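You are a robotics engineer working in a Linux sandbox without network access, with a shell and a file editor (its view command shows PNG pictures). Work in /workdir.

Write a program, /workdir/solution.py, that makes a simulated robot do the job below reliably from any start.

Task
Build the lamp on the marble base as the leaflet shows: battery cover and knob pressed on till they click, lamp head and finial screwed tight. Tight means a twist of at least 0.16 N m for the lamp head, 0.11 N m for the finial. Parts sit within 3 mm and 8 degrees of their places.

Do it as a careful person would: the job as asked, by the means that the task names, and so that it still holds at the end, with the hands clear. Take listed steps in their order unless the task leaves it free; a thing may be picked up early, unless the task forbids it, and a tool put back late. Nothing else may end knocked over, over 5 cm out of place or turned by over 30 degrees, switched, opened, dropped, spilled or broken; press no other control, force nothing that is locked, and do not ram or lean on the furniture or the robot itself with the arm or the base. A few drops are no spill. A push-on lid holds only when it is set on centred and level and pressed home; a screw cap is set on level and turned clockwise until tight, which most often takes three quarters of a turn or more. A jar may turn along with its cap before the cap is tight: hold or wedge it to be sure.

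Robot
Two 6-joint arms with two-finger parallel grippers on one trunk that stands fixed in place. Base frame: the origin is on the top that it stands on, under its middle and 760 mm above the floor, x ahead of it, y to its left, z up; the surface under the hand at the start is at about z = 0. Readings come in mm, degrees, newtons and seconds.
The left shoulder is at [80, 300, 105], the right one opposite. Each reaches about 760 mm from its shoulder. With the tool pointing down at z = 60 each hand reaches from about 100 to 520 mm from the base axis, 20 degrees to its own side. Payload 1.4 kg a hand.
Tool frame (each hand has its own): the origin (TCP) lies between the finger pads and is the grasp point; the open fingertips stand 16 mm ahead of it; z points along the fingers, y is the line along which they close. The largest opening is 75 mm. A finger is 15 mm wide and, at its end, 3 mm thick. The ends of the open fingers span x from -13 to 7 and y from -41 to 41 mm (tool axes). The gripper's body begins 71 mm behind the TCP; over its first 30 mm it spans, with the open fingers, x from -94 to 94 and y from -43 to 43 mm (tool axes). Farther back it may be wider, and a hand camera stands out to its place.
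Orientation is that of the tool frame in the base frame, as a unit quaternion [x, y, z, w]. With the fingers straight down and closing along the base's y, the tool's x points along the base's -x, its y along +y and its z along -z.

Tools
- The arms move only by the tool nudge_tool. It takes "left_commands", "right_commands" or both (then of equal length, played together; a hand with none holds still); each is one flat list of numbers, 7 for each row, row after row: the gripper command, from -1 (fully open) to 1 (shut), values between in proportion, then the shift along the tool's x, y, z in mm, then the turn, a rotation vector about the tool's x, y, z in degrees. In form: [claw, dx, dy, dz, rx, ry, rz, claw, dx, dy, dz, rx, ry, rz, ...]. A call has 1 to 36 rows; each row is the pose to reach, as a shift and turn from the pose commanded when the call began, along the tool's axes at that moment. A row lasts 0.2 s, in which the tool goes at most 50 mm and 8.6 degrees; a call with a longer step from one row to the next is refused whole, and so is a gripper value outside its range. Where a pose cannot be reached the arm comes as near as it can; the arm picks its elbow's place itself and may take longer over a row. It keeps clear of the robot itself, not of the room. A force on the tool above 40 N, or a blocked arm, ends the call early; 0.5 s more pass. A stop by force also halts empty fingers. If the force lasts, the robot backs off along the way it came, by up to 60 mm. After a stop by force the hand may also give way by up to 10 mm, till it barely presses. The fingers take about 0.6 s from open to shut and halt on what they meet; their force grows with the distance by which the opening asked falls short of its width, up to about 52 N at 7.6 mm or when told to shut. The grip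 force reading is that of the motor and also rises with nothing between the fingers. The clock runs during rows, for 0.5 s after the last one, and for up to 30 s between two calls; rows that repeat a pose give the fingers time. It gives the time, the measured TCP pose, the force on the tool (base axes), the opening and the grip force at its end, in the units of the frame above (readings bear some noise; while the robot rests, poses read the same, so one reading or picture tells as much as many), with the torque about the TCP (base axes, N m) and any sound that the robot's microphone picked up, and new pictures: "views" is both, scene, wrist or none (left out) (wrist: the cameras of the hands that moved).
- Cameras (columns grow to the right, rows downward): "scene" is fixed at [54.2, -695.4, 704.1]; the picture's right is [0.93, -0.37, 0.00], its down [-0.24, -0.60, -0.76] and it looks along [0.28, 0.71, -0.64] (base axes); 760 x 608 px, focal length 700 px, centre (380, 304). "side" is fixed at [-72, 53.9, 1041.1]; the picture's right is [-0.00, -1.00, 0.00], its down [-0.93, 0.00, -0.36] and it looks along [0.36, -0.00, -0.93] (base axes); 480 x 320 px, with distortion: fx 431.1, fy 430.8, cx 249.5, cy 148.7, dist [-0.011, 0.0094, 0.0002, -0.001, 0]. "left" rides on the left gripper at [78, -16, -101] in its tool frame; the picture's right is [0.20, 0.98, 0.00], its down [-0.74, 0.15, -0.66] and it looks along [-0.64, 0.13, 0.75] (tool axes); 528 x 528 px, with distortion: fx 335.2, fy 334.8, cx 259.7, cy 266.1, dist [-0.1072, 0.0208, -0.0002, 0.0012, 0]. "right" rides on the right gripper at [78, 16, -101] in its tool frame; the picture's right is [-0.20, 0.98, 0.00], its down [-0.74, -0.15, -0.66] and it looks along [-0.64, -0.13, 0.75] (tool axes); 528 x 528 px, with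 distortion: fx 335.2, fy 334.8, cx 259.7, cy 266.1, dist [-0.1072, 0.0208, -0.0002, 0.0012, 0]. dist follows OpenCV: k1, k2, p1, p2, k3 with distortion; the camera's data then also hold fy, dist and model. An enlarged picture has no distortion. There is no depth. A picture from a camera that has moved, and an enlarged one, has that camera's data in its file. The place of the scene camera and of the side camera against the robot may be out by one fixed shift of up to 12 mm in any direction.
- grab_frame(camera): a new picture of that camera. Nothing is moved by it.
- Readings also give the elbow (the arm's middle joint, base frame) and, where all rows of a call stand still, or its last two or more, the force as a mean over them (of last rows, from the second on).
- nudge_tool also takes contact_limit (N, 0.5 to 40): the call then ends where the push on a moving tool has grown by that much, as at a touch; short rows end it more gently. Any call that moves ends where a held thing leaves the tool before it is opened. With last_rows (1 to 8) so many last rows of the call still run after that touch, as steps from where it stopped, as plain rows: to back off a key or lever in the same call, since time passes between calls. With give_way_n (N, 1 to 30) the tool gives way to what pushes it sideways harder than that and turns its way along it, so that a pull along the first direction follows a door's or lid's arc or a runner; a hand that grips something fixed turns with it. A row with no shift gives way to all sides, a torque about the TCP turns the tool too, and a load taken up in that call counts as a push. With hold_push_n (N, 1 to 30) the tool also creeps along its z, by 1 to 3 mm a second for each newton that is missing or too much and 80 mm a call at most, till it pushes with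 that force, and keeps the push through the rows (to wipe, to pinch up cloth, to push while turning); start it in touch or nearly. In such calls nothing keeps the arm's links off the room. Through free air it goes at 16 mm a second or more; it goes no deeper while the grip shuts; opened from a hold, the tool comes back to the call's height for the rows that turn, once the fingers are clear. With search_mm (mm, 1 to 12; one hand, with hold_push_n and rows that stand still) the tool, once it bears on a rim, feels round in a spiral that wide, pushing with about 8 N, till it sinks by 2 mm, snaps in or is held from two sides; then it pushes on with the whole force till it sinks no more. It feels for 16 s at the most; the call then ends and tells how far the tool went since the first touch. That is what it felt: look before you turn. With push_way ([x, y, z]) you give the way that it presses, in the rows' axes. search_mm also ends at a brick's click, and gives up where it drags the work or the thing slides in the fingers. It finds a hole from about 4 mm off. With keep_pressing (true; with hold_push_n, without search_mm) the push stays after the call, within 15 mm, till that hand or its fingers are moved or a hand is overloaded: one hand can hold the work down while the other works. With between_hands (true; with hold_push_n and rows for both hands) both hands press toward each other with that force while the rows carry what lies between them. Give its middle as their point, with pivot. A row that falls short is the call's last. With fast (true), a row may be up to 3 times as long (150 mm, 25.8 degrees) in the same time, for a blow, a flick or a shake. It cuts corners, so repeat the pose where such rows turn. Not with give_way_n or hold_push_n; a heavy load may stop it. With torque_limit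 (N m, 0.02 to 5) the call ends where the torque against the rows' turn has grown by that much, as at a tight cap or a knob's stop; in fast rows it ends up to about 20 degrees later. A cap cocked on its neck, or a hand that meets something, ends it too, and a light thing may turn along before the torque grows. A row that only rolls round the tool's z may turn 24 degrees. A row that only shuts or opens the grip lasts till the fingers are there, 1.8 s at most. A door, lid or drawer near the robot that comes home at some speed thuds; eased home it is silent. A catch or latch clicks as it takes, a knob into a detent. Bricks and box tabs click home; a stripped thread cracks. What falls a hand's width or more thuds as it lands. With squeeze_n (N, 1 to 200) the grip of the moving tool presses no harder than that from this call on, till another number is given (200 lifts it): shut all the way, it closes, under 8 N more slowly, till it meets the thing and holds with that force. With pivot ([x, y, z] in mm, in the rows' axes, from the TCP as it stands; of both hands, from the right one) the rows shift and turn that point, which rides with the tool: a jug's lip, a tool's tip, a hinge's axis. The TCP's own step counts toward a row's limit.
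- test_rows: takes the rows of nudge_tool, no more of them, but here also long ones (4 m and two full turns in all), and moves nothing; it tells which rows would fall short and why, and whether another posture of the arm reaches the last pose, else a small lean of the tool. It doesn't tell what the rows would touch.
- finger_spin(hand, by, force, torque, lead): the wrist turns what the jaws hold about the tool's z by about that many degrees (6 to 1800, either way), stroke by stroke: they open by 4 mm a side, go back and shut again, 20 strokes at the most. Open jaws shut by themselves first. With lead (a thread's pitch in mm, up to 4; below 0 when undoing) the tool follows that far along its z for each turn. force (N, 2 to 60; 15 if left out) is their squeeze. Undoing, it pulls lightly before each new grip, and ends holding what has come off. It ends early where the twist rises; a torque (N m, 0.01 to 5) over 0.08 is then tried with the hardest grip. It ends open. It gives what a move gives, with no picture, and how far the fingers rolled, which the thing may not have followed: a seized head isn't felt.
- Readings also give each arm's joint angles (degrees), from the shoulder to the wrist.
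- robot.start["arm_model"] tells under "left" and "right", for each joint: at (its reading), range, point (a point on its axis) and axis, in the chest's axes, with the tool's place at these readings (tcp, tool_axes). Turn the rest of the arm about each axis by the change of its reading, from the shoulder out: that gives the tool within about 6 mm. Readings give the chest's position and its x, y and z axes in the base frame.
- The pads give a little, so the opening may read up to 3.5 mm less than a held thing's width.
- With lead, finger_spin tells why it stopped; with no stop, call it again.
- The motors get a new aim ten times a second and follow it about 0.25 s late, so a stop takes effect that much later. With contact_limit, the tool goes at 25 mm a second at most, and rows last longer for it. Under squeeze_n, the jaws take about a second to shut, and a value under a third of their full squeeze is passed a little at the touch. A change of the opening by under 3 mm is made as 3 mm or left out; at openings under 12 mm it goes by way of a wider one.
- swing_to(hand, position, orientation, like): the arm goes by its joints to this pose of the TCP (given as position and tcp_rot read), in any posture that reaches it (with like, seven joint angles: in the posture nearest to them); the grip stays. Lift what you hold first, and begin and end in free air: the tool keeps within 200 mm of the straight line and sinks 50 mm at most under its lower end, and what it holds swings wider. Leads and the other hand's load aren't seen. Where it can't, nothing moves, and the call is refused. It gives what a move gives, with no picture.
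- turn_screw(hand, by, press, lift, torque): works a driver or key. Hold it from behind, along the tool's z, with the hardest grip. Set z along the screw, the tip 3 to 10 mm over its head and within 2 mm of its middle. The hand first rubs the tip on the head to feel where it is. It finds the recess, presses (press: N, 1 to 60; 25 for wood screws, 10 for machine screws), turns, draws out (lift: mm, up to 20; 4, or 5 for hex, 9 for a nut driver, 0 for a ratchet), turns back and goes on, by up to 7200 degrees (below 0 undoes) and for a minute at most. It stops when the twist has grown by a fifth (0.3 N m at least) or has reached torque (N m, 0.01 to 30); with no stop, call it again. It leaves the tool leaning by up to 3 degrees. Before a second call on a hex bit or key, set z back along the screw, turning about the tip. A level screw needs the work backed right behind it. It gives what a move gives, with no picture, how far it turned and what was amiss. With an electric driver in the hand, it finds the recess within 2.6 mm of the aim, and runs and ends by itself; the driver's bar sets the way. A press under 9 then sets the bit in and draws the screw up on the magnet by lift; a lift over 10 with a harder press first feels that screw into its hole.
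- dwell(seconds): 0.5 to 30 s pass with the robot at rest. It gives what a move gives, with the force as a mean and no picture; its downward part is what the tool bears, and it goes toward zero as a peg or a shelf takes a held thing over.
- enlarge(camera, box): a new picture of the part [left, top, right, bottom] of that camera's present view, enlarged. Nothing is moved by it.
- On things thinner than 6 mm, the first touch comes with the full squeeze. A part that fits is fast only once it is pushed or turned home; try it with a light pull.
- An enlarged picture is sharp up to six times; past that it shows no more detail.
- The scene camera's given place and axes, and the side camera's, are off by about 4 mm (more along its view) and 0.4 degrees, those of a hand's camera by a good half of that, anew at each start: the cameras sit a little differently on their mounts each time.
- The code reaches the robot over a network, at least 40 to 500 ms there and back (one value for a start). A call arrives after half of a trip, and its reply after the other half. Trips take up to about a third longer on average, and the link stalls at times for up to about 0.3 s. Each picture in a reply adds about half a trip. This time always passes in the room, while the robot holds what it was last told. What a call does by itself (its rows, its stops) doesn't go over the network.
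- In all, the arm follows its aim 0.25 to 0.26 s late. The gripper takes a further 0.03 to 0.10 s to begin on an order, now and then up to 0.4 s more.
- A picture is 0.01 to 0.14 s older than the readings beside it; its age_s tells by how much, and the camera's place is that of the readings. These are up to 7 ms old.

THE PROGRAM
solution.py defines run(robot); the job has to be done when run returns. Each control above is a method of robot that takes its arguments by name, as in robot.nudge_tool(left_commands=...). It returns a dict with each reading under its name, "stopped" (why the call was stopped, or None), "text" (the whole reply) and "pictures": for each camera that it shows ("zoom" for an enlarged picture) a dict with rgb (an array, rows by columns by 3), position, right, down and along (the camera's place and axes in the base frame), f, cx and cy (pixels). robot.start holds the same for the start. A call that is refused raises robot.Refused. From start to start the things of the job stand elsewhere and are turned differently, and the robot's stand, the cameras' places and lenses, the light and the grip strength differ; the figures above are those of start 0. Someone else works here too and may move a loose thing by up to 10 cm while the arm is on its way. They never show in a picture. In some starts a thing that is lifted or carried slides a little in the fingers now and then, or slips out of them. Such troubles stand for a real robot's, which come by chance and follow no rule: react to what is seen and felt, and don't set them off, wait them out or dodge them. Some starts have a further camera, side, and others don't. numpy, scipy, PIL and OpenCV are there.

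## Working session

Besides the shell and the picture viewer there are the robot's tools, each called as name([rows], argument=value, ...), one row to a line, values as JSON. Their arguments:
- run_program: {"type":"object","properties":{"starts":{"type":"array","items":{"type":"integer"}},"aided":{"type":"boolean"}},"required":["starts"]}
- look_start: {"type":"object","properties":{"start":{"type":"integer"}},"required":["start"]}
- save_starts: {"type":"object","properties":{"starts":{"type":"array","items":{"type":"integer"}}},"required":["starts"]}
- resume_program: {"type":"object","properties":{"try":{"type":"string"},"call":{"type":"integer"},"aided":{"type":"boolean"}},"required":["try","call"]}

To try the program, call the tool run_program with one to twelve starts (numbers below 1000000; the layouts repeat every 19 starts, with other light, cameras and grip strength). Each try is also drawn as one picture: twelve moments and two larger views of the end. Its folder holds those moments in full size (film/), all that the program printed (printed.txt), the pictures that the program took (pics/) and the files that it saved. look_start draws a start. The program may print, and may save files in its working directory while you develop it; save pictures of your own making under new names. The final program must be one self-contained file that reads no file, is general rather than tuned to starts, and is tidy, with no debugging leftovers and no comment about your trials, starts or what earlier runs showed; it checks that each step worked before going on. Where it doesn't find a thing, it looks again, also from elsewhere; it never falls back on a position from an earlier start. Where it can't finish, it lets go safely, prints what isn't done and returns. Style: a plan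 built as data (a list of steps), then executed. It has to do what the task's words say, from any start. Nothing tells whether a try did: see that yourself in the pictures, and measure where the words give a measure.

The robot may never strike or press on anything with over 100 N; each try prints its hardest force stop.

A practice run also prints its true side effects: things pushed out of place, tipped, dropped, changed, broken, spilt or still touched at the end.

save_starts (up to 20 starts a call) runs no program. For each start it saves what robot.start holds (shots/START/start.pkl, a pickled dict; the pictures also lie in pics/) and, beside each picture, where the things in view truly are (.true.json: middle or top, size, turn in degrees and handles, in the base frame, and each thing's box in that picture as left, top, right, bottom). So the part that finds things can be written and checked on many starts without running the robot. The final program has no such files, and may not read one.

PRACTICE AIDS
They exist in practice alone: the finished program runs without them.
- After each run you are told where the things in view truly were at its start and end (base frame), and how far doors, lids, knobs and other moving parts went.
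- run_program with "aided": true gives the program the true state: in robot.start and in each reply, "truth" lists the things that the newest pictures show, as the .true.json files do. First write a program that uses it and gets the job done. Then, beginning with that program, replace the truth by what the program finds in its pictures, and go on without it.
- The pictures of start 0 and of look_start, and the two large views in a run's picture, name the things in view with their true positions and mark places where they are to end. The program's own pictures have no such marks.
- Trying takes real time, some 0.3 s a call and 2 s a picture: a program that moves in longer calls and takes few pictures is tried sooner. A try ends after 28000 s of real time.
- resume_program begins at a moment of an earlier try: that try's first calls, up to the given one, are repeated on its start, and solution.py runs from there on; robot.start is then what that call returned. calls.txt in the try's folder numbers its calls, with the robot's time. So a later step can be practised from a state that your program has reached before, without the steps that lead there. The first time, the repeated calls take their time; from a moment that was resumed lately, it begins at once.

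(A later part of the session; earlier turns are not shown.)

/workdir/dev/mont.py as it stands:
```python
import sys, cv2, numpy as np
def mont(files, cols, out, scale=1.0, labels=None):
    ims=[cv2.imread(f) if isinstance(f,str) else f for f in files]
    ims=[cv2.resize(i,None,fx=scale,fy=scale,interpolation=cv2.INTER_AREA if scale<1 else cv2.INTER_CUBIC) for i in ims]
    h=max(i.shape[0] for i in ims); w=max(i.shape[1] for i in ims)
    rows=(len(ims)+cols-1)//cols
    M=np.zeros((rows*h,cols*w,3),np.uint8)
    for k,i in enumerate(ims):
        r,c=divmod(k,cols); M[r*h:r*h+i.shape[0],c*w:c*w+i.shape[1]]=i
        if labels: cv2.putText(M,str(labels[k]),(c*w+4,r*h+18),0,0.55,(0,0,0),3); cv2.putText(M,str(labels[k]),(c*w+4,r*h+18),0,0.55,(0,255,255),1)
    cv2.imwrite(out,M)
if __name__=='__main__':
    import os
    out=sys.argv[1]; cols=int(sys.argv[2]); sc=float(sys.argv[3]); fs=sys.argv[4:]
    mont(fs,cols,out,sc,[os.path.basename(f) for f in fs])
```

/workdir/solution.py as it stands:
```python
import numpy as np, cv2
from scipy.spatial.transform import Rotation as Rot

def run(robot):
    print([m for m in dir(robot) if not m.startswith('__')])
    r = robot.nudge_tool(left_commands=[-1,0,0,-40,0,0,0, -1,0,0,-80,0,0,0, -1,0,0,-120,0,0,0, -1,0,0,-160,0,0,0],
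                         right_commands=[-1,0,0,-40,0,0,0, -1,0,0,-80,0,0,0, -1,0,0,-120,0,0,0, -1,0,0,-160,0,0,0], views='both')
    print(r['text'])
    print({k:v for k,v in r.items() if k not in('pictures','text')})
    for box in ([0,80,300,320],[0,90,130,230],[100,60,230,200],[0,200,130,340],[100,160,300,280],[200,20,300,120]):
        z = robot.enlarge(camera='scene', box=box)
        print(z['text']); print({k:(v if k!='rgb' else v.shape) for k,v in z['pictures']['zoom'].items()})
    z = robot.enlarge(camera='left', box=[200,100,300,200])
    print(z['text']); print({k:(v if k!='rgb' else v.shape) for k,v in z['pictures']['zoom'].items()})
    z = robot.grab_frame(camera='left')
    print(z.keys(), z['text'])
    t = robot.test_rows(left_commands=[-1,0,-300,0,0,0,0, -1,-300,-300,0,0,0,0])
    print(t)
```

View /workdir/runs/003_start5/pics/002_zoom.png

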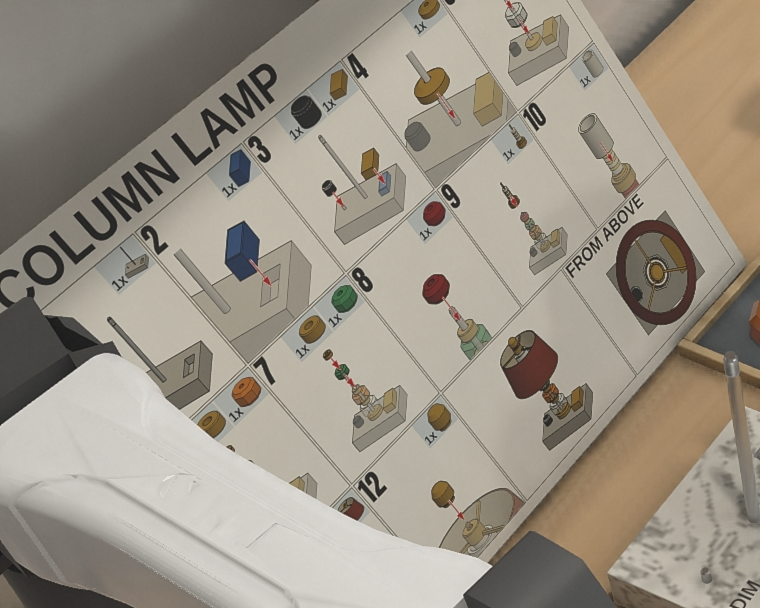

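```bash
cd /workdir; cat > dev/kin.py <<'E'
import numpy as np, pickle
from scipy.spatial.transform import Rotation as Rot
J=[0,1,3,4,5,6]
class Kin:
    def __init__(s,m,chest=(0,0,105)):
        s.at=np.array(m['at'],float); s.rng=np.array(m['range'],float)
        s.pt=np.array(m['point'],float)+chest; s.ax=np.array(m['axis'],float)
        s.tcp=np.array(m['tcp'],float)+chest
        s.R=Rot.from_matrix(np.array(m['tool_axes']).T).as_matrix()
    def fk(s,q,jac=False):
        R=np.eye(3); t=np.zeros(3); P=[];A=[]
        for j in J:
            a=R@s.ax[j]; a=a/np.linalg.norm(a); p=R@s.pt[j]+t
            Q=Rot.from_rotvec(a*np.radians(q[j]-s.at[j])).as_matrix()
            R=Q@R; t=Q@(t-p)+p; P.append(p); A.append(a)
        p=R@s.tcp+t; Rt=R@s.R
        if not jac: return p,Rt
        Jm=np.array([np.r_[np.cross(a,p-pp),a*150] for a,pp in zip(A,P)]).T
        return p,Rt,Jm,P
    def ik(s,p,R,q0=None):
        q=np.array(s.at if q0 is None else q0,float)
        for it in range(60):
            pp,RR,Jm,_=s.fk(q,True)
            e=np.r_[p-pp,150*Rot.from_matrix(R@RR.T).as_rotvec()]
            if np.linalg.norm(e)<0.05: break
            d=np.degrees(np.linalg.solve(Jm.T@Jm+25*np.eye(6),Jm.T@e))
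            d*=min(1,20/np.abs(d).max())
            q[J]+=d
            q[3]=max(q[3],-5)
        m=np.minimum(q-s.rng[:,0],s.rng[:,1]-q)[J].min()
        return q,np.linalg.norm(e),m
def ori(az,tilt,flip=False):
    R0=np.array([[-1,0,0],[0,1,0],[0,0,-1.]])
    R=Rot.from_euler('z',az,degrees=True).as_matrix()@Rot.from_euler('y',-tilt,degrees=True).as_matrix()@R0
    return R
E
python3 - <<'E'
import sys; sys.path.insert(0,'dev')
from kin import *
d=pickle.load(open('shots/5/start.pkl','rb'))
K={h:Kin(d['arm_model'][h]) for h in('left','right')}
print(K['left'].fk([0.7, 25.3, 0.0, 67.3, 87.0, 89.1, 1.1]))
print(ori(0,30))
k=K['right']
for P in ([390,20,60],[390,20,200],[390,20,260],[390,20,300],[390,-70,200],[390,-70,300]):
    print(P, 'radial az',np.degrees(np.arctan2(P[1]+300,P[0]-60)))
    for tilt in (-60,-45,-30,-15,0,10,20,25,30,35,40,45,50,60,75,90):
        ok=[]
        for az in range(-180,180,15):
            q,e,m=k.ik(np.array(P,float),ori(az,tilt))
            if e<0.5 and m>1: ok.append(az)
        if ok: print('  ',tilt,ok)
E
```

```text
(array([397.92506449, 292.3709605 , 151.99840558]), array([[-0.99995265, -0.00683564,  0.00692688],
       [-0.00694425,  0.99985139, -0.015779  ],
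       [-0.006818  , -0.01582636, -0.99985151]]))
[[-0.8660254  0.         0.5      ]
 [ 0.         1.         0.       ]
 [-0.5        0.        -0.8660254]]
[390, 20, 60] radial az 44.11859600341786
   -60 [-75, -60, 150, 165]
   -45 [-75, -60, 150, 165]
   -30 [-75, -60, -45, 135, 150, 165]
   -15 [-75, -60, -45, 135, 150, 165]
   0 [-75, -60, -45, -30, -15, 105, 120, 135, 150, 165]
   10 [-60, -45, -30, -15, 0, 15, 30, 45, 60, 75, 90, 105, 120, 135, 150]
   20 [-45, -30, -15, 0, 15, 30, 45, 60, 75, 90, 105, 120, 135]
   25 [-45, -30, -15, 0, 15, 30, 45, 60, 75, 90, 105, 120, 135]
   30 [-45, -30, -15, 0, 15, 30, 45, 60, 75, 90, 105, 120, 135]
   35 [-45, -30, -15, 0, 15, 30, 45, 60, 75, 90, 105, 120, 135]
   40 [-45, -30, -15, 0, 15, 30, 45, 60, 75, 90, 105, 120]
   45 [-30, -15, 0, 15, 30, 45, 60, 75, 90, 105, 120]
   50 [-30, -15, 0, 15, 30, 45, 60, 75, 90, 105, 120]
   60 [-30, -15, 0, 15, 30, 45, 60, 75, 90, 105, 120]
   75 [-30, -15, 0, 15, 30, 45, 60, 75, 90, 105, 120]
   90 [-15, 0, 15, 30, 45, 60, 75, 90, 105]
[390, 20, 200] radial az 44.11859600341786
   -60 [-75, 165]
   -45 [-75, 165]
   -30 [-75, 165]
   25 [15, 30, 45, 60, 75]
   30 [0, 15, 30, 45, 60, 75, 90]
   35 [0, 15, 30, 45, 60, 75, 90]
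   40 [-15, 0, 15, 30, 45, 60, 75, 90, 105]
   45 [-15, 0, 15, 30, 45, 60, 75, 90, 105]
   50 [-15, 0, 15, 30, 45, 60, 75, 90, 105]
   60 [-15, 0, 15, 30, 45, 60, 75, 90, 105]
   75 [-15, 0, 15, 30, 45, 60, 75, 90, 105]
   90 [-15, 0, 15, 30, 45, 60, 75, 90, 105]
[390, 20, 260] radial az 44.11859600341786
   -60 [-75, 165]
   -45 [-75, 165]
   35 [30, 45, 60]
   40 [15, 30, 45, 60, 75]
   45 [0, 15, 30, 45, 60, 75, 90]
   50 [0, 15, 30, 45, 60, 75, 90]
   60 [-15, 0, 15, 30, 45, 60, 75, 90, 105]
   75 [-15, 0, 15, 30, 45, 60, 75, 90, 105]
   90 [-15, 0, 15, 30, 45, 60, 75, 90, 105]
[390, 20, 300] radial az 44.11859600341786
   -60 [165]
   45 [15, 30, 45, 60, 75]
   50 [15, 30, 45, 60, 75]
   60 [0, 15, 30, 45, 60, 75, 90]
   75 [-15, 0, 15, 30, 45, 60, 75, 90, 105]
   90 [-15, 0, 15, 30, 45, 60, 75, 90, 105]
[390, -70, 200] radial az 34.87532834460218
   -60 [-90, -75, 150]
   -45 [-90, -75, 150, 165]
   -30 [-90, -75, 150]
   -15 [-90]
   20 [0, 15, 30, 45, 60, 75]
   25 [-15, 0, 15, 30, 45, 60, 75, 90]
   30 [-15, 0, 15, 30, 45, 60, 75, 90]
   35 [-30, -15, 0, 15, 30, 45, 60, 75, 90]
   40 [-30, -15, 0, 15, 30, 45, 60, 75, 90]
   45 [-30, -15, 0, 15, 30, 45, 60, 75, 90, 105]
   50 [-30, -15, 0, 15, 30, 45, 60, 75, 90, 105]
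   60 [-30, -15, 0, 15, 30, 45, 60, 75, 90, 105]
   75 [-30, -15, 0, 15, 30, 45, 60, 75, 90]
   90 [-15, 0, 15, 30, 45, 60, 75, 90]
[390, -70, 300] radial az 34.87532834460218
   -60 [-90]
   -45 [-90, 165]
   35 [30, 45]
   40 [0, 15, 30, 45, 60]
   45 [0, 15, 30, 45, 60, 75]
   50 [-15, 0, 15, 30, 45, 60, 75]
   60 [-15, 0, 15, 30, 45, 60, 75, 90]
   75 [-15, 0, 15, 30, 45, 60, 75, 90]
   90 [-15, 0, 15, 30, 45, 60, 75, 90]
```

```bash
cd /workdir; cat > dev/lib0.py <<'E'
import numpy as np, cv2, pickle
from scipy.spatial.transform import Rotation as Rot
np.set_printoptions(precision=1,suppress=True,linewidth=200)
LOG=open('log.txt','w')
def log(*a): print(*a,file=LOG,flush=True)
def ori(az,tilt):
    R0=np.array([[-1,0,0],[0,1,0],[0,0,-1.]])
    return Rot.from_euler('z',az,degrees=True).as_matrix()@Rot.from_euler('y',-tilt,degrees=True).as_matrix()@R0
def rv(R): return np.degrees(Rot.from_matrix(R).as_rotvec())
class Bot:
    def __init__(s,robot):
        s.r=robot; s.last=robot.start; s.grip={'left':-1,'right':-1}; s.n=0
        s.cmd={h:s.pose(h) for h in s.grip}
    def pose(s,h):
        return np.array(s.last[h+'_position'],float),Rot.from_quat(s.last[h+'_tcp_rot']).as_matrix()
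    def rows(s,h,way,step=35,turn=7,hold=0):
        p0,R0=s.cmd[h]; p,R=p0,R0; out=[]
        for P,Q in way:
            w=rv(R.T@Q); n=int(max(1,np.ceil(np.linalg.norm(P-p)/step),np.ceil(np.linalg.norm(w)/turn)))
            for i in range(1,n+1):
                pi=p+(P-p)*i/n; Ri=R@Rot.from_rotvec(np.radians(w)*i/n).as_matrix()
                out.append([s.grip[h],*(R0.T@(pi-p0)),*rv(R0.T@Ri)])
            p,R=P,Q
        return out+[out[-1]]*hold
    def go(s,h,*way,step=35,turn=7,hold=0,**kw):
        way=[(np.array(P,float),Q) for P,Q in way]
        rows=s.rows(h,way,step,turn,hold)
        r=s.r.nudge_tool(**{h+'_commands':[float(x) for row in rows for x in row]},**kw)
        s.last=r; s.cmd[h]=way[-1]; p,R=s.pose(h); s.n+=1
        log(s.n,h,'t',r['time_s'],'to',way[-1][0],'err',p-way[-1][0],rv(R@way[-1][1].T),'F',r[h+'_wrist_force'],'T',r[h+'_torque'],'op',r[h+'_opening'],r['stopped'],[ (k,v) for k,v in r.items() if 'reach' in k or 'sound' in k])
        if r['stopped']: s.cmd[h]=s.pose(h)
        return r
E
cat dev/lib0.py > solution.py; cat >> solution.py <<'E'
def run(robot):
    b=Bot(robot)
    b.go('left',([390,293,150],ori(0,10)),([340,280,230],ori(0,25)))
    b.go('right',([390,-293,150],ori(0,10)),([340,-280,230],ori(0,25)),([370,-50,310],ori(5,52)),views='wrist')
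    for box in ([60,0,460,400],[60,0,260,200],[240,0,440,200],[60,120,260,320],[240,120,440,320]):
        robot.enlarge(camera='right',box=box)
    b.go('right',([390,-60,250],ori(20,30)),views='wrist')
    robot.enlarge(camera='right',box=[150,0,400,250])
    for d in ([5,0,0],[10,0,0],[5,0,0],[0,0,0],[0,1,0],[0,2,0],[0,3,0],[0,4,0],[0,3,0],[0,2,0],[0,1,0],[0,0,0],[0,0,1],[0,0,2],[0,0,3],[0,0,4],[0,0,3],[0,0,2],[0,0,1],[0,0,0],[0,0,-1],[0,0,-2],[0,0,-3]):
        b.go('right',(np.array([390,-60,250])+d,ori(20,30)))
    b.go('right',([380,-90,250],ori(45,35)))
    b.go('left',([330,90,250],ori(-50,55)),views='both')
    robot.enlarge(camera='left',box=[100,0,450,350])
    b.grip['right']=1
    b.go('right',([380,-90,250],ori(45,35)),views='wrist')
    robot.enlarge(camera='left',box=[100,0,450,350])
E
```

```text
(no output)
```

run_program(starts=[5])

```text
start 5: the program ran to its end; ended at 39 s after 37 calls; force stops 0; side effects: none; picture: runs/004_start5/film.png
truly, at the start (base frame, mm): column foot middle [256.0, -265.0, 11.0], turned 39.0 degrees; clear block middle [341.0, -421.0, 13.0], turned 157.0 degrees; spacer ring middle [314.0, -233.0, 10.0], turned -147.0 degrees; amber block middle [486.0, -188.0, 17.0], turned -86.0 degrees; spacer ring middle [367.0, -203.0, 10.0], turned -56.0 degrees; green block middle [425.0, -217.0, 15.0], turned -102.0 degrees; spacer ring middle [242.0, -206.0, 10.0], turned 24.0 degrees; red bead middle [471.0, -359.0, 15.0], turned 171.0 degrees; battery pack middle [253.0, 245.0, 16.0], turned -145.0 degrees; diffuser tube middle [223.0, 112.0, 26.0], turned -86.0 degrees; lampshade middle [412.0, 195.0, 49.0], turned -86.0 degrees; battery cover middle [289.0, 135.0, 13.0], turned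 2.0 degrees; dimmer knob middle [292.0, 340.0, 9.0], turned -18.0 degrees; lamp head middle [476.0, -293.0, 19.0], turned -150.0 degrees; finial middle [187.0, 250.0, 17.0], turned -86.0 degrees; lamp parts tray middle [381.0, -268.0, 6.0], turned -86.0 degrees
truly, at the end (base frame, mm): column foot middle [256.0, -265.0, 11.0], turned 39.0 degrees; clear block middle [341.0, -421.0, 13.0], turned 157.0 degrees; spacer ring middle [314.0, -233.0, 10.0], turned -147.0 degrees; amber block middle [486.0, -188.0, 17.0], turned -86.0 degrees; spacer ring middle [367.0, -203.0, 10.0], turned -56.0 degrees; green block middle [425.0, -217.0, 15.0], turned -102.0 degrees; spacer ring middle [242.0, -206.0, 10.0], turned 24.0 degrees; red bead middle [471.0, -359.0, 15.0], turned 171.0 degrees; battery pack middle [253.0, 245.0, 16.0], turned -145.0 degrees; diffuser tube middle [223.0, 112.0, 26.0], turned -86.0 degrees; lampshade middle [412.0, 195.0, 49.0], turned -86.0 degrees; battery cover middle [289.0, 135.0, 13.0], turned 2.0 degrees; dimmer knob middle [292.0, 340.0, 9.0], turned -18.0 degrees; lamp head middle [476.0, -293.0, 19.0], turned -150.0 degrees; finial middle [187.0, 250.0, 17.0], turned -86.0 degrees; marble lamp base middle [394.0, -32.0, 85.0], turned -85.0 degrees
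truly, parts that move: kettle lid turns from 0 (shut) to 82 (open) degrees: -0 at the start, -0 to -0 on the way, -0 at the end
```

```bash
cd /workdir; ls runs/004_start5 runs/004_start5/pics/*.png | tr '\n' ' '; cut -c1-200 runs/004_start5/log.txt; cd runs/004_start5/pics; python3 /workdir/dev/mont.py /workdir/dev/m.png 2 1.5 00[4-7]_zoom.png
```

```text
runs/004_start5/pics/000_left.png runs/004_start5/pics/000_right.png runs/004_start5/pics/000_scene.png runs/004_start5/pics/000_side.png runs/004_start5/pics/002_right.png runs/004_start5/pics/004_zoom.png runs/004_start5/pics/005_zoom.png runs/004_start5/pics/006_zoom.png runs/004_start5/pics/007_zoom.png runs/004_start5/pics/008_zoom.png runs/004_start5/pics/009_right.png runs/004_start5/pics/010_zoom.png runs/004_start5/pics/040_left.png runs/004_start5/pics/040_scene.png runs/004_start5/pics/041_zoom.png runs/004_start5/pics/042_right.png runs/004_start5/pics/043_zoom.png  runs/004_start5: calls.txt film film.png log.txt pics printed.txt solution.py 1 left t 1.7 to [340. 280. 230.] err [4.8 0.9 5.9] [-0.7 -1.3 -0.9] F [0.0, 0.6, 1.5] T [-0.01, -0.08, -0.07] op 74.9 None []
2 right t 5.0 to [370. -50. 310.] err [-7.1 -2.  -7. ] [-1.   2.2  1.8] F [-0.9, -0.4, -0.7] T [-0.05, 0.1, 0.02] op 74.9 None []
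3 right t 8.7 to [390. -60. 250.] err [3.5 0.4 1.8] [ 0.4 -2.  -2.3] F [-2.9, -2.4, -3.7] T [0.02, -0.03, -0.04] op 74.9 None []
4 right t 10.2 to [395. -60. 250.] err [-2.   1.9  3.8] [ 0.7 -1.3 -0.4] F [-3.3, -2.6, -4.2] T [0.01, -0.04, -0.05] op 74.9 None []
5 right t 11.1 to [400. -60. 250.] err [-0.5  1.9  2.7] [ 0.5 -1.2 -0.5] F [-2.8, -2.1, -3.7] T [0.03, -0.05, -0.03] op 74.9 None []
6 right t 12.1 to [395. -60. 250.] err [3.6 1.9 2.7] [ 0.4 -1.2 -0.3] F [1.3, 1.1, 1.1] T [0.01, -0.04, -0.01] op 74.9 None []
7 right t 13.1 to [390. -60. 250.] err [ 5.5  1.5 -3.9] [-0.3 -0.2 -0.1] F [2.9, 1.6, 2.8] T [0.0, -0.01, 0.02] op 74.9 None []
8 right t 14.0 to [390. -59. 250.] err [ 5.4  0.5 -3.8] [-0.3 -0.2 -0.1] F [2.0, 1.1, 2.4] T [-0.02, -0.02, 0.0] op 74.9 None []
9 right t 15.0 to [390. -58. 250.] err [ 5.4 -0.3 -3.8] [-0.3 -0.2 -0.1] F [1.7, 0.2, 0.7] T [-0.03, -0.02, -0.01] op 74.9 None []
10 right t 15.9 to [390. -57. 250.] err [ 5.2 -1.1 -3.8] [-0.3 -0.2 -0.1] F [1.2, 1.0, 0.3] T [-0.01, -0.03, 0.04] op 74.9 None []
11 right t 16.9 to [390. -56. 250.] err [ 4.7 -0.8 -3.8] [-0.3 -0.2  0.1] F [0.4, -0.4, -0.5] T [0.02, -0.02, 0.02] op 74.9 None []
12 right t 17.9 to [390. -57. 250.] err [ 4.6  0.2 -3.8] [-0.3 -0.2  0.2] F [0.5, 0.5, 0.3] T [0.01, -0.03, 0.01] op 74.9 None []
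13 right t 18.9 to [390. -58. 250.] err [ 4.7  1.2 -3.8] [-0.3 -0.2  0.2] F [0.7, 0.9, 1.3] T [-0.03, -0.01, 0.03] op 74.9 None []
14 right t 19.8 to [390. -59. 250.] err [ 4.7  2.  -3.8] [-0.3 -0.2  0.1] F [2.8, 1.9, 2.2] T [-0.02, -0.02, 0.02] op 74.9 None []
15 right t 20.8 to [390. -60. 250.] err [ 4.7  3.  -3.8] [-0.3 -0.2  0.1] F [2.6, 2.2, 2.1] T [-0.03, -0.03, 0.02] op 74.9 None []
16 right t 21.7 to [390. -60. 251.] err [ 4.7  3.  -4.8] [-0.3 -0.2  0.1] F [1.9, 0.3, 0.7] T [0.01, -0.02, 0.02] op 74.9 None []
17 right t 22.7 to [390. -60. 252.] err [ 5.   2.5 -5.8] [-0.4 -0.1  0.1] F [0.5, 0.4, 0.0] T [0.03, -0.07, 0.0] op 74.9 None []
18 right t 23.7 to [390. -60. 253.] err [ 4.   2.  -7.2] [-0.5  0.   0.1] F [0.0, 0.1, -2.5] T [0.03, -0.04, -0.01] op 74.9 None []
19 right t 24.6 to [390. -60. 254.] err [ 3.1  1.4 -8.2] [-0.7  0.2  0.1] F [-2.3, -1.0, -2.5] T [-0.01, 0.0, 0.01] op 74.9 None []
20 right t 25.6 to [390. -60. 253.] err [ 2.9  1.3 -7.2] [-0.7  0.2  0.1] F [-0.2, -1.1, -1.5] T [0.0, -0.03, 0.02] op 74.9 None []
21 right t 26.6 to [390. -60. 252.] err [ 2.9  1.2 -6.3] [-0.7  0.2  0.1] F [0.3, 0.4, -0.2] T [-0.01, -0.04, -0.02] op 74.9 None []
22 right t 27.5 to [390. -60. 251.] err [ 2.9  1.2 -5.3] [-0.7  0.2  0.1] F [0.7, 0.2, 0.6] T [-0.05, 0.01, 0.0] op 74.9 None []
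23 right t 28.5 to [390. -60. 250.] err [ 2.9  1.2 -4.4] [-0.7  0.2  0.1] F [2.6, 1.7, 2.7] T [-0.05, 0.01, 0.01] op 74.9 None []
24 right t 29.4 to [390. -60. 249.] err [ 2.5  0.7 -4.9] [-0.8  0.4  0.2] F [3.0, 2.5, 2.4] T [-0.03, 0.01, 0.01] op 74.9 None []
25 right t 30.6 to [390. -60. 248.] err [ 2.1  0.5 -5.3] [-1.   0.7  0. ] F [2.7, 3.0, 2.5] T [-0.04, 0.03, 0.0] op 74.9 None []
26 right t 31.6 to [390. -60. 247.] err [ 1.6  0.1 -5.8] [-1.1  0.9  0. ] F [2.9, 2.6, 3.0] T [-0.02, 0.04, -0.02] op 74.9 None []
27 right t 33.1 to [380. -90. 250.] err [-1.1 -1.9 -5.9] [-1.3  1.3 -2.6] F [2.7, 1.3, 1.9] T [-0.06, 0.03, -0.05] op 74.9 None []
28 left t 35.7 to [330.  90. 250.] err [ 0.2  5.4 -3.2] [0.6 1.9 2.4] F [1.6, -0.6, 0.6] T [0.06, 0.04, 0.04] op 74.9 None []
29 right t 37.9 to [380. -90. 250.] err [-0.7  0.6 -5.5] [-0.9  1.1 -0.3] F [1.7, 2.6, 2.8] T [-0.06, 0.02, -0.02] op 0.0 None []
```

View /workdir/dev/m.png

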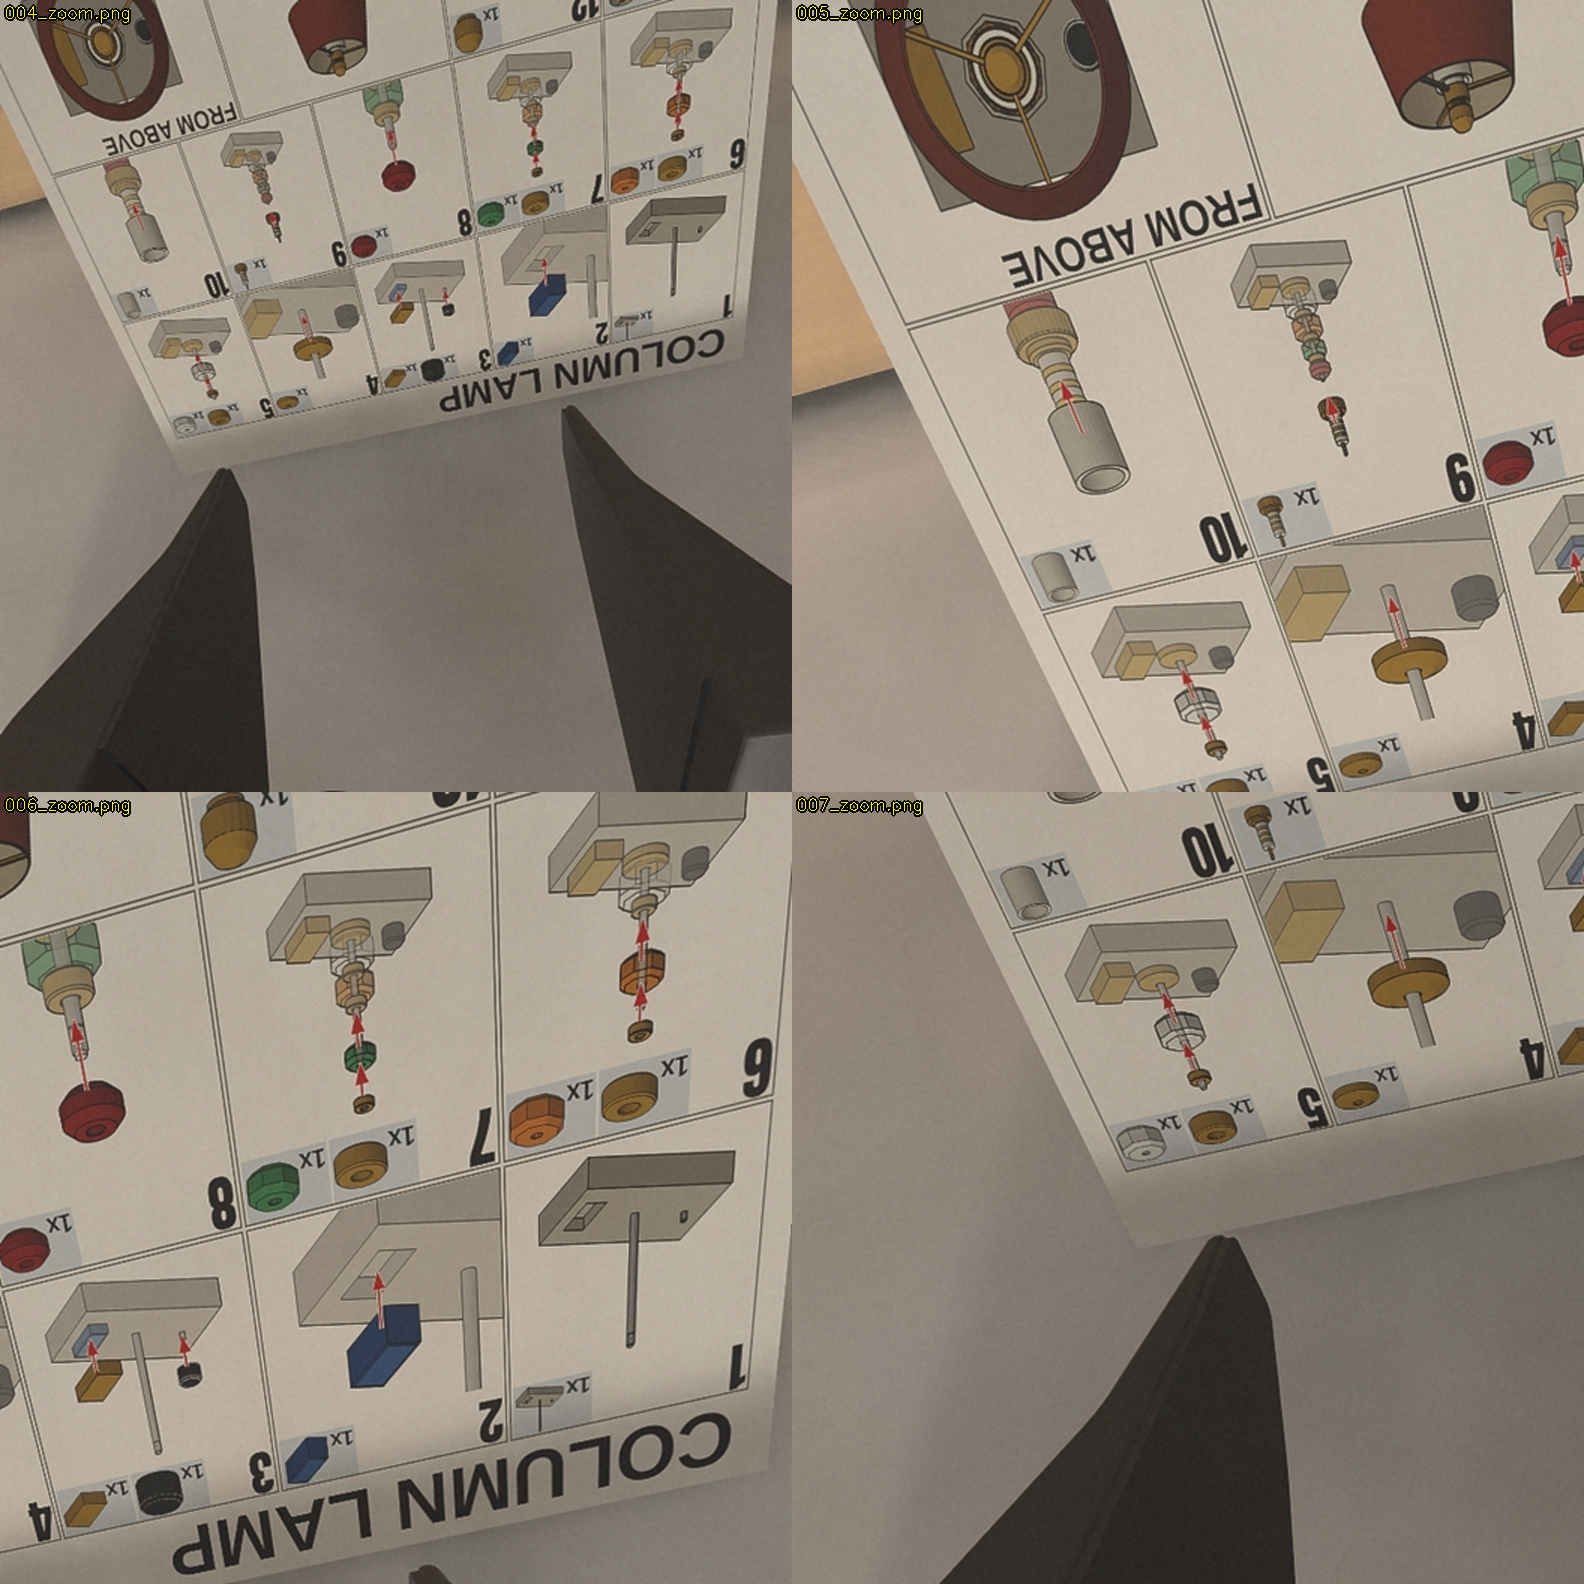

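```bash
cd /workdir/runs/004_start5/pics; python3 /workdir/dev/mont.py /workdir/dev/m.png 3 1.0 009_right.png 010_zoom.png 040_left.png 041_zoom.png 042_right.png 043_zoom.png
```

```text
(no output)
```

View /workdir/dev/m.png

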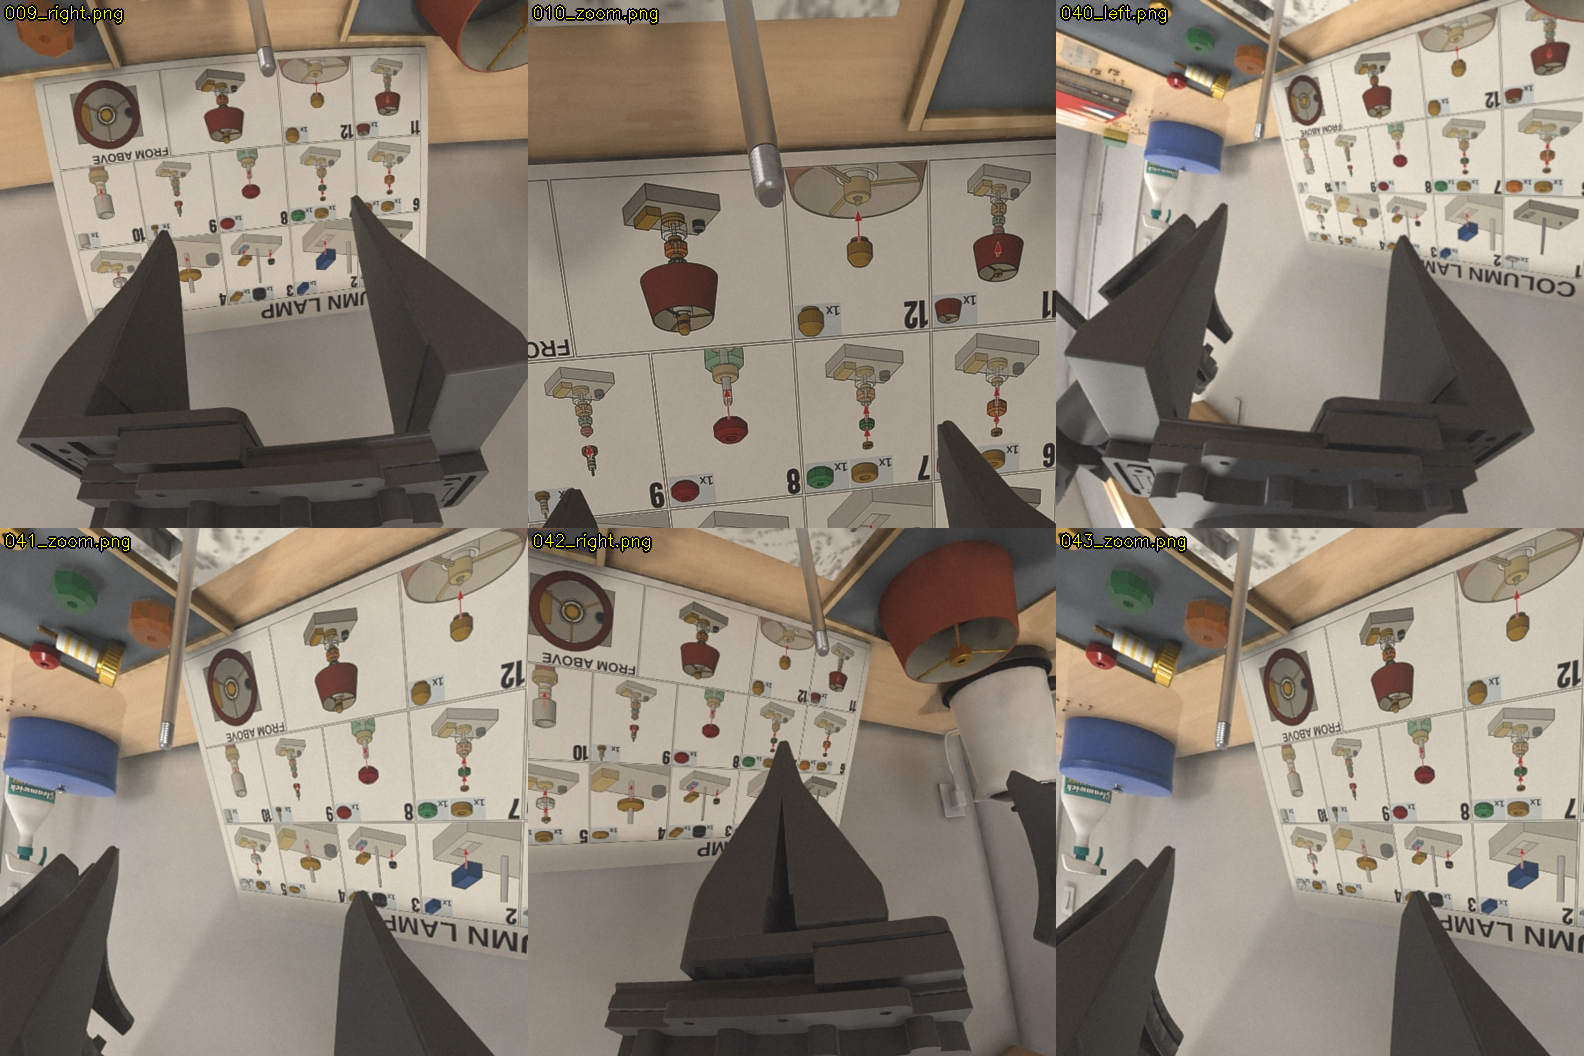

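View /workdir/runs/004_start5/pics/040_scene.png

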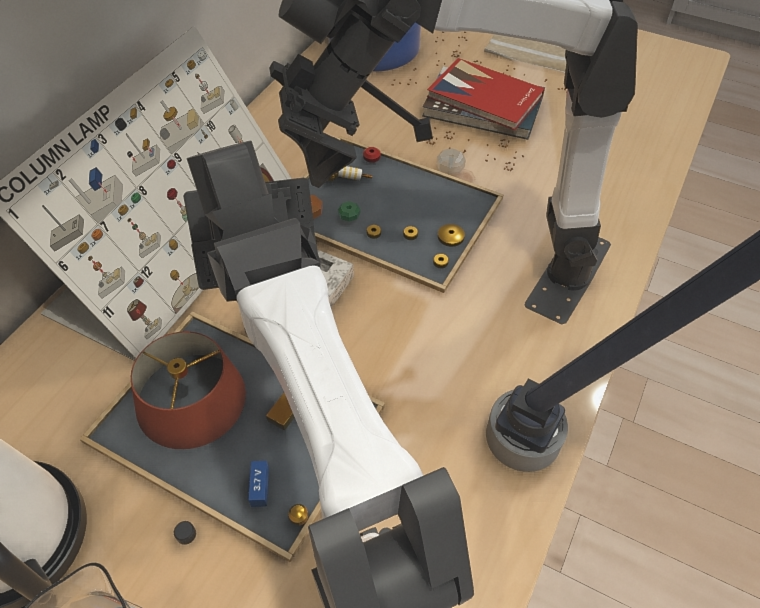

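```bash
cd /workdir; cat dev/lib0.py > solution.py; cat >> solution.py <<'E'
def proj(c,P):
    d=np.array(P,float)-c['position']; z=d@c['along']
    return np.array([c['cx']+c['f']*(d@c['right'])/z,c['cy']+c['f']*(d@c['down'])/z]),z
def zoom(robot,cam,c,P,mm,name):
    (u,v),z=proj(c,P); w=mm*c['f']/z/2; H,W=c['rgb'].shape[:2]
    box=[int(max(0,u-w)),int(max(0,v-w*H/W)),int(min(W,u+w)),int(min(H,v+w*H/W))]
    p=robot.enlarge(camera=cam,box=box)['pictures']['zoom']
    cv2.imwrite(name+'.png',p['rgb'][...,::-1]); pickle.dump((p,),open(name+'.pkl','wb'))
def run(robot):
    b=Bot(robot); S=robot.start['pictures']
    for k,(az,g) in enumerate([(0,-1),(0,1),(90,1),(90,-1)]):
        b.grip['right']=g
        b.go('right',([290,-330,120],ori(az,0)),hold=2)
        zoom(robot,'side',S['side'],[290,-330,220],420,f'g{k}')
        log(b.pose('right'))
    b.go('right',([250,-330,120],ori(-60,0)),([150,-480,140],ori(-60,0)))
    for n,P,mm in [('base',[394,-32,85],280),('head',[476,-293,19],130),('foot',[256,-265,11],90),('clear',[341,-421,13],90),('amber',[460,-200,15],130),('red',[471,-359,15],70)]:
        zoom(robot,'side',S['side'],P,mm,'s_'+n)
    b.go('left',([390,293,150],ori(0,10)),([300,330,200],ori(0,20)),([150,480,160],ori(60,10)))
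    for n,P,mm in [('base',[394,-32,60],260),('shade',[412,195,49],220),('bat',[230,248,16],160),('cover',[260,125,16],160),('knob',[292,340,9],100)]:
        zoom(robot,'scene',S['scene'],P,mm,'t_'+n)
    for n,P,mm in [('shade',[412,195,49],220),('bat',[250,200,16],200)]:
        zoom(robot,'side',S['side'],P,mm,'u_'+n)
E
```

```text
(no output)
```

run_program(starts=[5])

```text
start 5: the program ran to its end; ended at 26 s after 23 calls; force stops 0; side effects: water jug tipped; spilled 750 ml or g; water jug was pushed out of place; something was spilt; picture: runs/005_start5/film.png
truly, at the start (base frame, mm): column foot middle [256.0, -265.0, 11.0], turned 39.0 degrees; clear block middle [341.0, -421.0, 13.0], turned 157.0 degrees; spacer ring middle [314.0, -233.0, 10.0], turned -147.0 degrees; amber block middle [486.0, -188.0, 17.0], turned -86.0 degrees; spacer ring middle [367.0, -203.0, 10.0], turned -56.0 degrees; green block middle [425.0, -217.0, 15.0], turned -102.0 degrees; spacer ring middle [242.0, -206.0, 10.0], turned 24.0 degrees; red bead middle [471.0, -359.0, 15.0], turned 171.0 degrees; battery pack middle [253.0, 245.0, 16.0], turned -145.0 degrees; diffuser tube middle [223.0, 112.0, 26.0], turned -86.0 degrees; lampshade middle [412.0, 195.0, 49.0], turned -86.0 degrees; battery cover middle [289.0, 135.0, 13.0], turned 2.0 degrees; dimmer knob middle [292.0, 340.0, 9.0], turned -18.0 degrees; lamp head middle [476.0, -293.0, 19.0], turned -150.0 degrees; finial middle [187.0, 250.0, 17.0], turned -86.0 degrees; lamp parts tray middle [381.0, -268.0, 6.0], turned -86.0 degrees
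truly, at the end (base frame, mm): column foot middle [256.0, -265.0, 11.0], turned 39.0 degrees; clear block middle [341.0, -421.0, 13.0], turned 157.0 degrees; spacer ring middle [314.0, -233.0, 10.0], turned -147.0 degrees; amber block middle [486.0, -188.0, 17.0], turned -86.0 degrees; spacer ring middle [367.0, -203.0, 10.0], turned -56.0 degrees; green block middle [425.0, -217.0, 15.0], turned -102.0 degrees; spacer ring middle [242.0, -206.0, 10.0], turned 24.0 degrees; red bead middle [471.0, -359.0, 15.0], turned 171.0 degrees; battery pack middle [253.0, 245.0, 16.0], turned -145.0 degrees; diffuser tube middle [223.0, 112.0, 26.0], turned -86.0 degrees; lampshade middle [412.0, 195.0, 49.0], turned -86.0 degrees; battery cover middle [289.0, 135.0, 13.0], turned 2.0 degrees; dimmer knob middle [292.0, 340.0, 9.0], turned -18.0 degrees; lamp head middle [476.0, -293.0, 19.0], turned -150.0 degrees; finial middle [187.0, 250.0, 17.0], turned -86.0 degrees; water jug middle [118.0, 586.0, 47.0], turned 44.0 degrees
```

```bash
cd /workdir/runs/005_start5; python3 /workdir/dev/mont.py /workdir/dev/m.png 2 1.8 g?.png; python3 /workdir/dev/mont.py /workdir/dev/m2.png 3 1.2 s_*.png u_*.png;  python3 /workdir/dev/mont.py /workdir/dev/m3.png 3 0.8 t_*.png; cat log.txt | cut -c1-220
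```

```text
1 right t 1.9 to [ 290. -330.  120.] err [ 0.2  3.6 -0.5] [ 0.6  1.3 -0.6] F [2.5, -0.3, 0.2] T [0.02, 0.03, -0.05] op 74.9 None []
(array([ 290.2, -326.4,  119.5]), array([[-1.,  0., -0.],
       [ 0.,  1.,  0.],
       [ 0.,  0., -1.]]))
2 right t 4.0 to [ 290. -330.  120.] err [ 0.6  3.4 -0.5] [ 0.7  1.  -0.3] F [1.5, 1.4, 0.8] T [0.04, 0.09, -0.05] op 0.0 None []
(array([ 290.6, -326.6,  119.5]), array([[-1.,  0., -0.],
       [ 0.,  1.,  0.],
       [ 0.,  0., -1.]]))
3 right t 8.2 to [ 290. -330.  120.] err [ 5.2  0.1 -0.1] [ 0.6 -0.2 -1.5] F [2.0, -1.0, 1.7] T [0.04, 0.0, -0.04] op 0.0 None []
(array([ 295.2, -329.9,  119.9]), array([[-0., -1.,  0.],
       [-1.,  0.,  0.],
       [-0., -0., -1.]]))
4 right t 10.4 to [ 290. -330.  120.] err [ 4.5 -0.1 -0.7] [ 0.5 -0.2 -1. ] F [1.8, -0.2, 1.5] T [0.01, -0.06, -0.02] op 74.9 None []
(array([ 294.5, -330.1,  119.3]), array([[-0., -1.,  0.],
       [-1.,  0.,  0.],
       [-0., -0., -1.]]))
5 right t 17.1 to [ 150. -480.  140.] err [ 0.2  0.  -2.6] [-0.7 -0.  -1.8] F [-1.1, 2.0, -1.4] T [-0.02, -0.03, -0.08] op 74.9 None []
6 left t 23.2 to [150. 480. 160.] err [3.6 0.6 2.1] [-0.1 -0.6 -0.7] F [-0.1, -1.1, 0.5] T [-0.03, -0.05, 0.01] op 74.9 None []
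```

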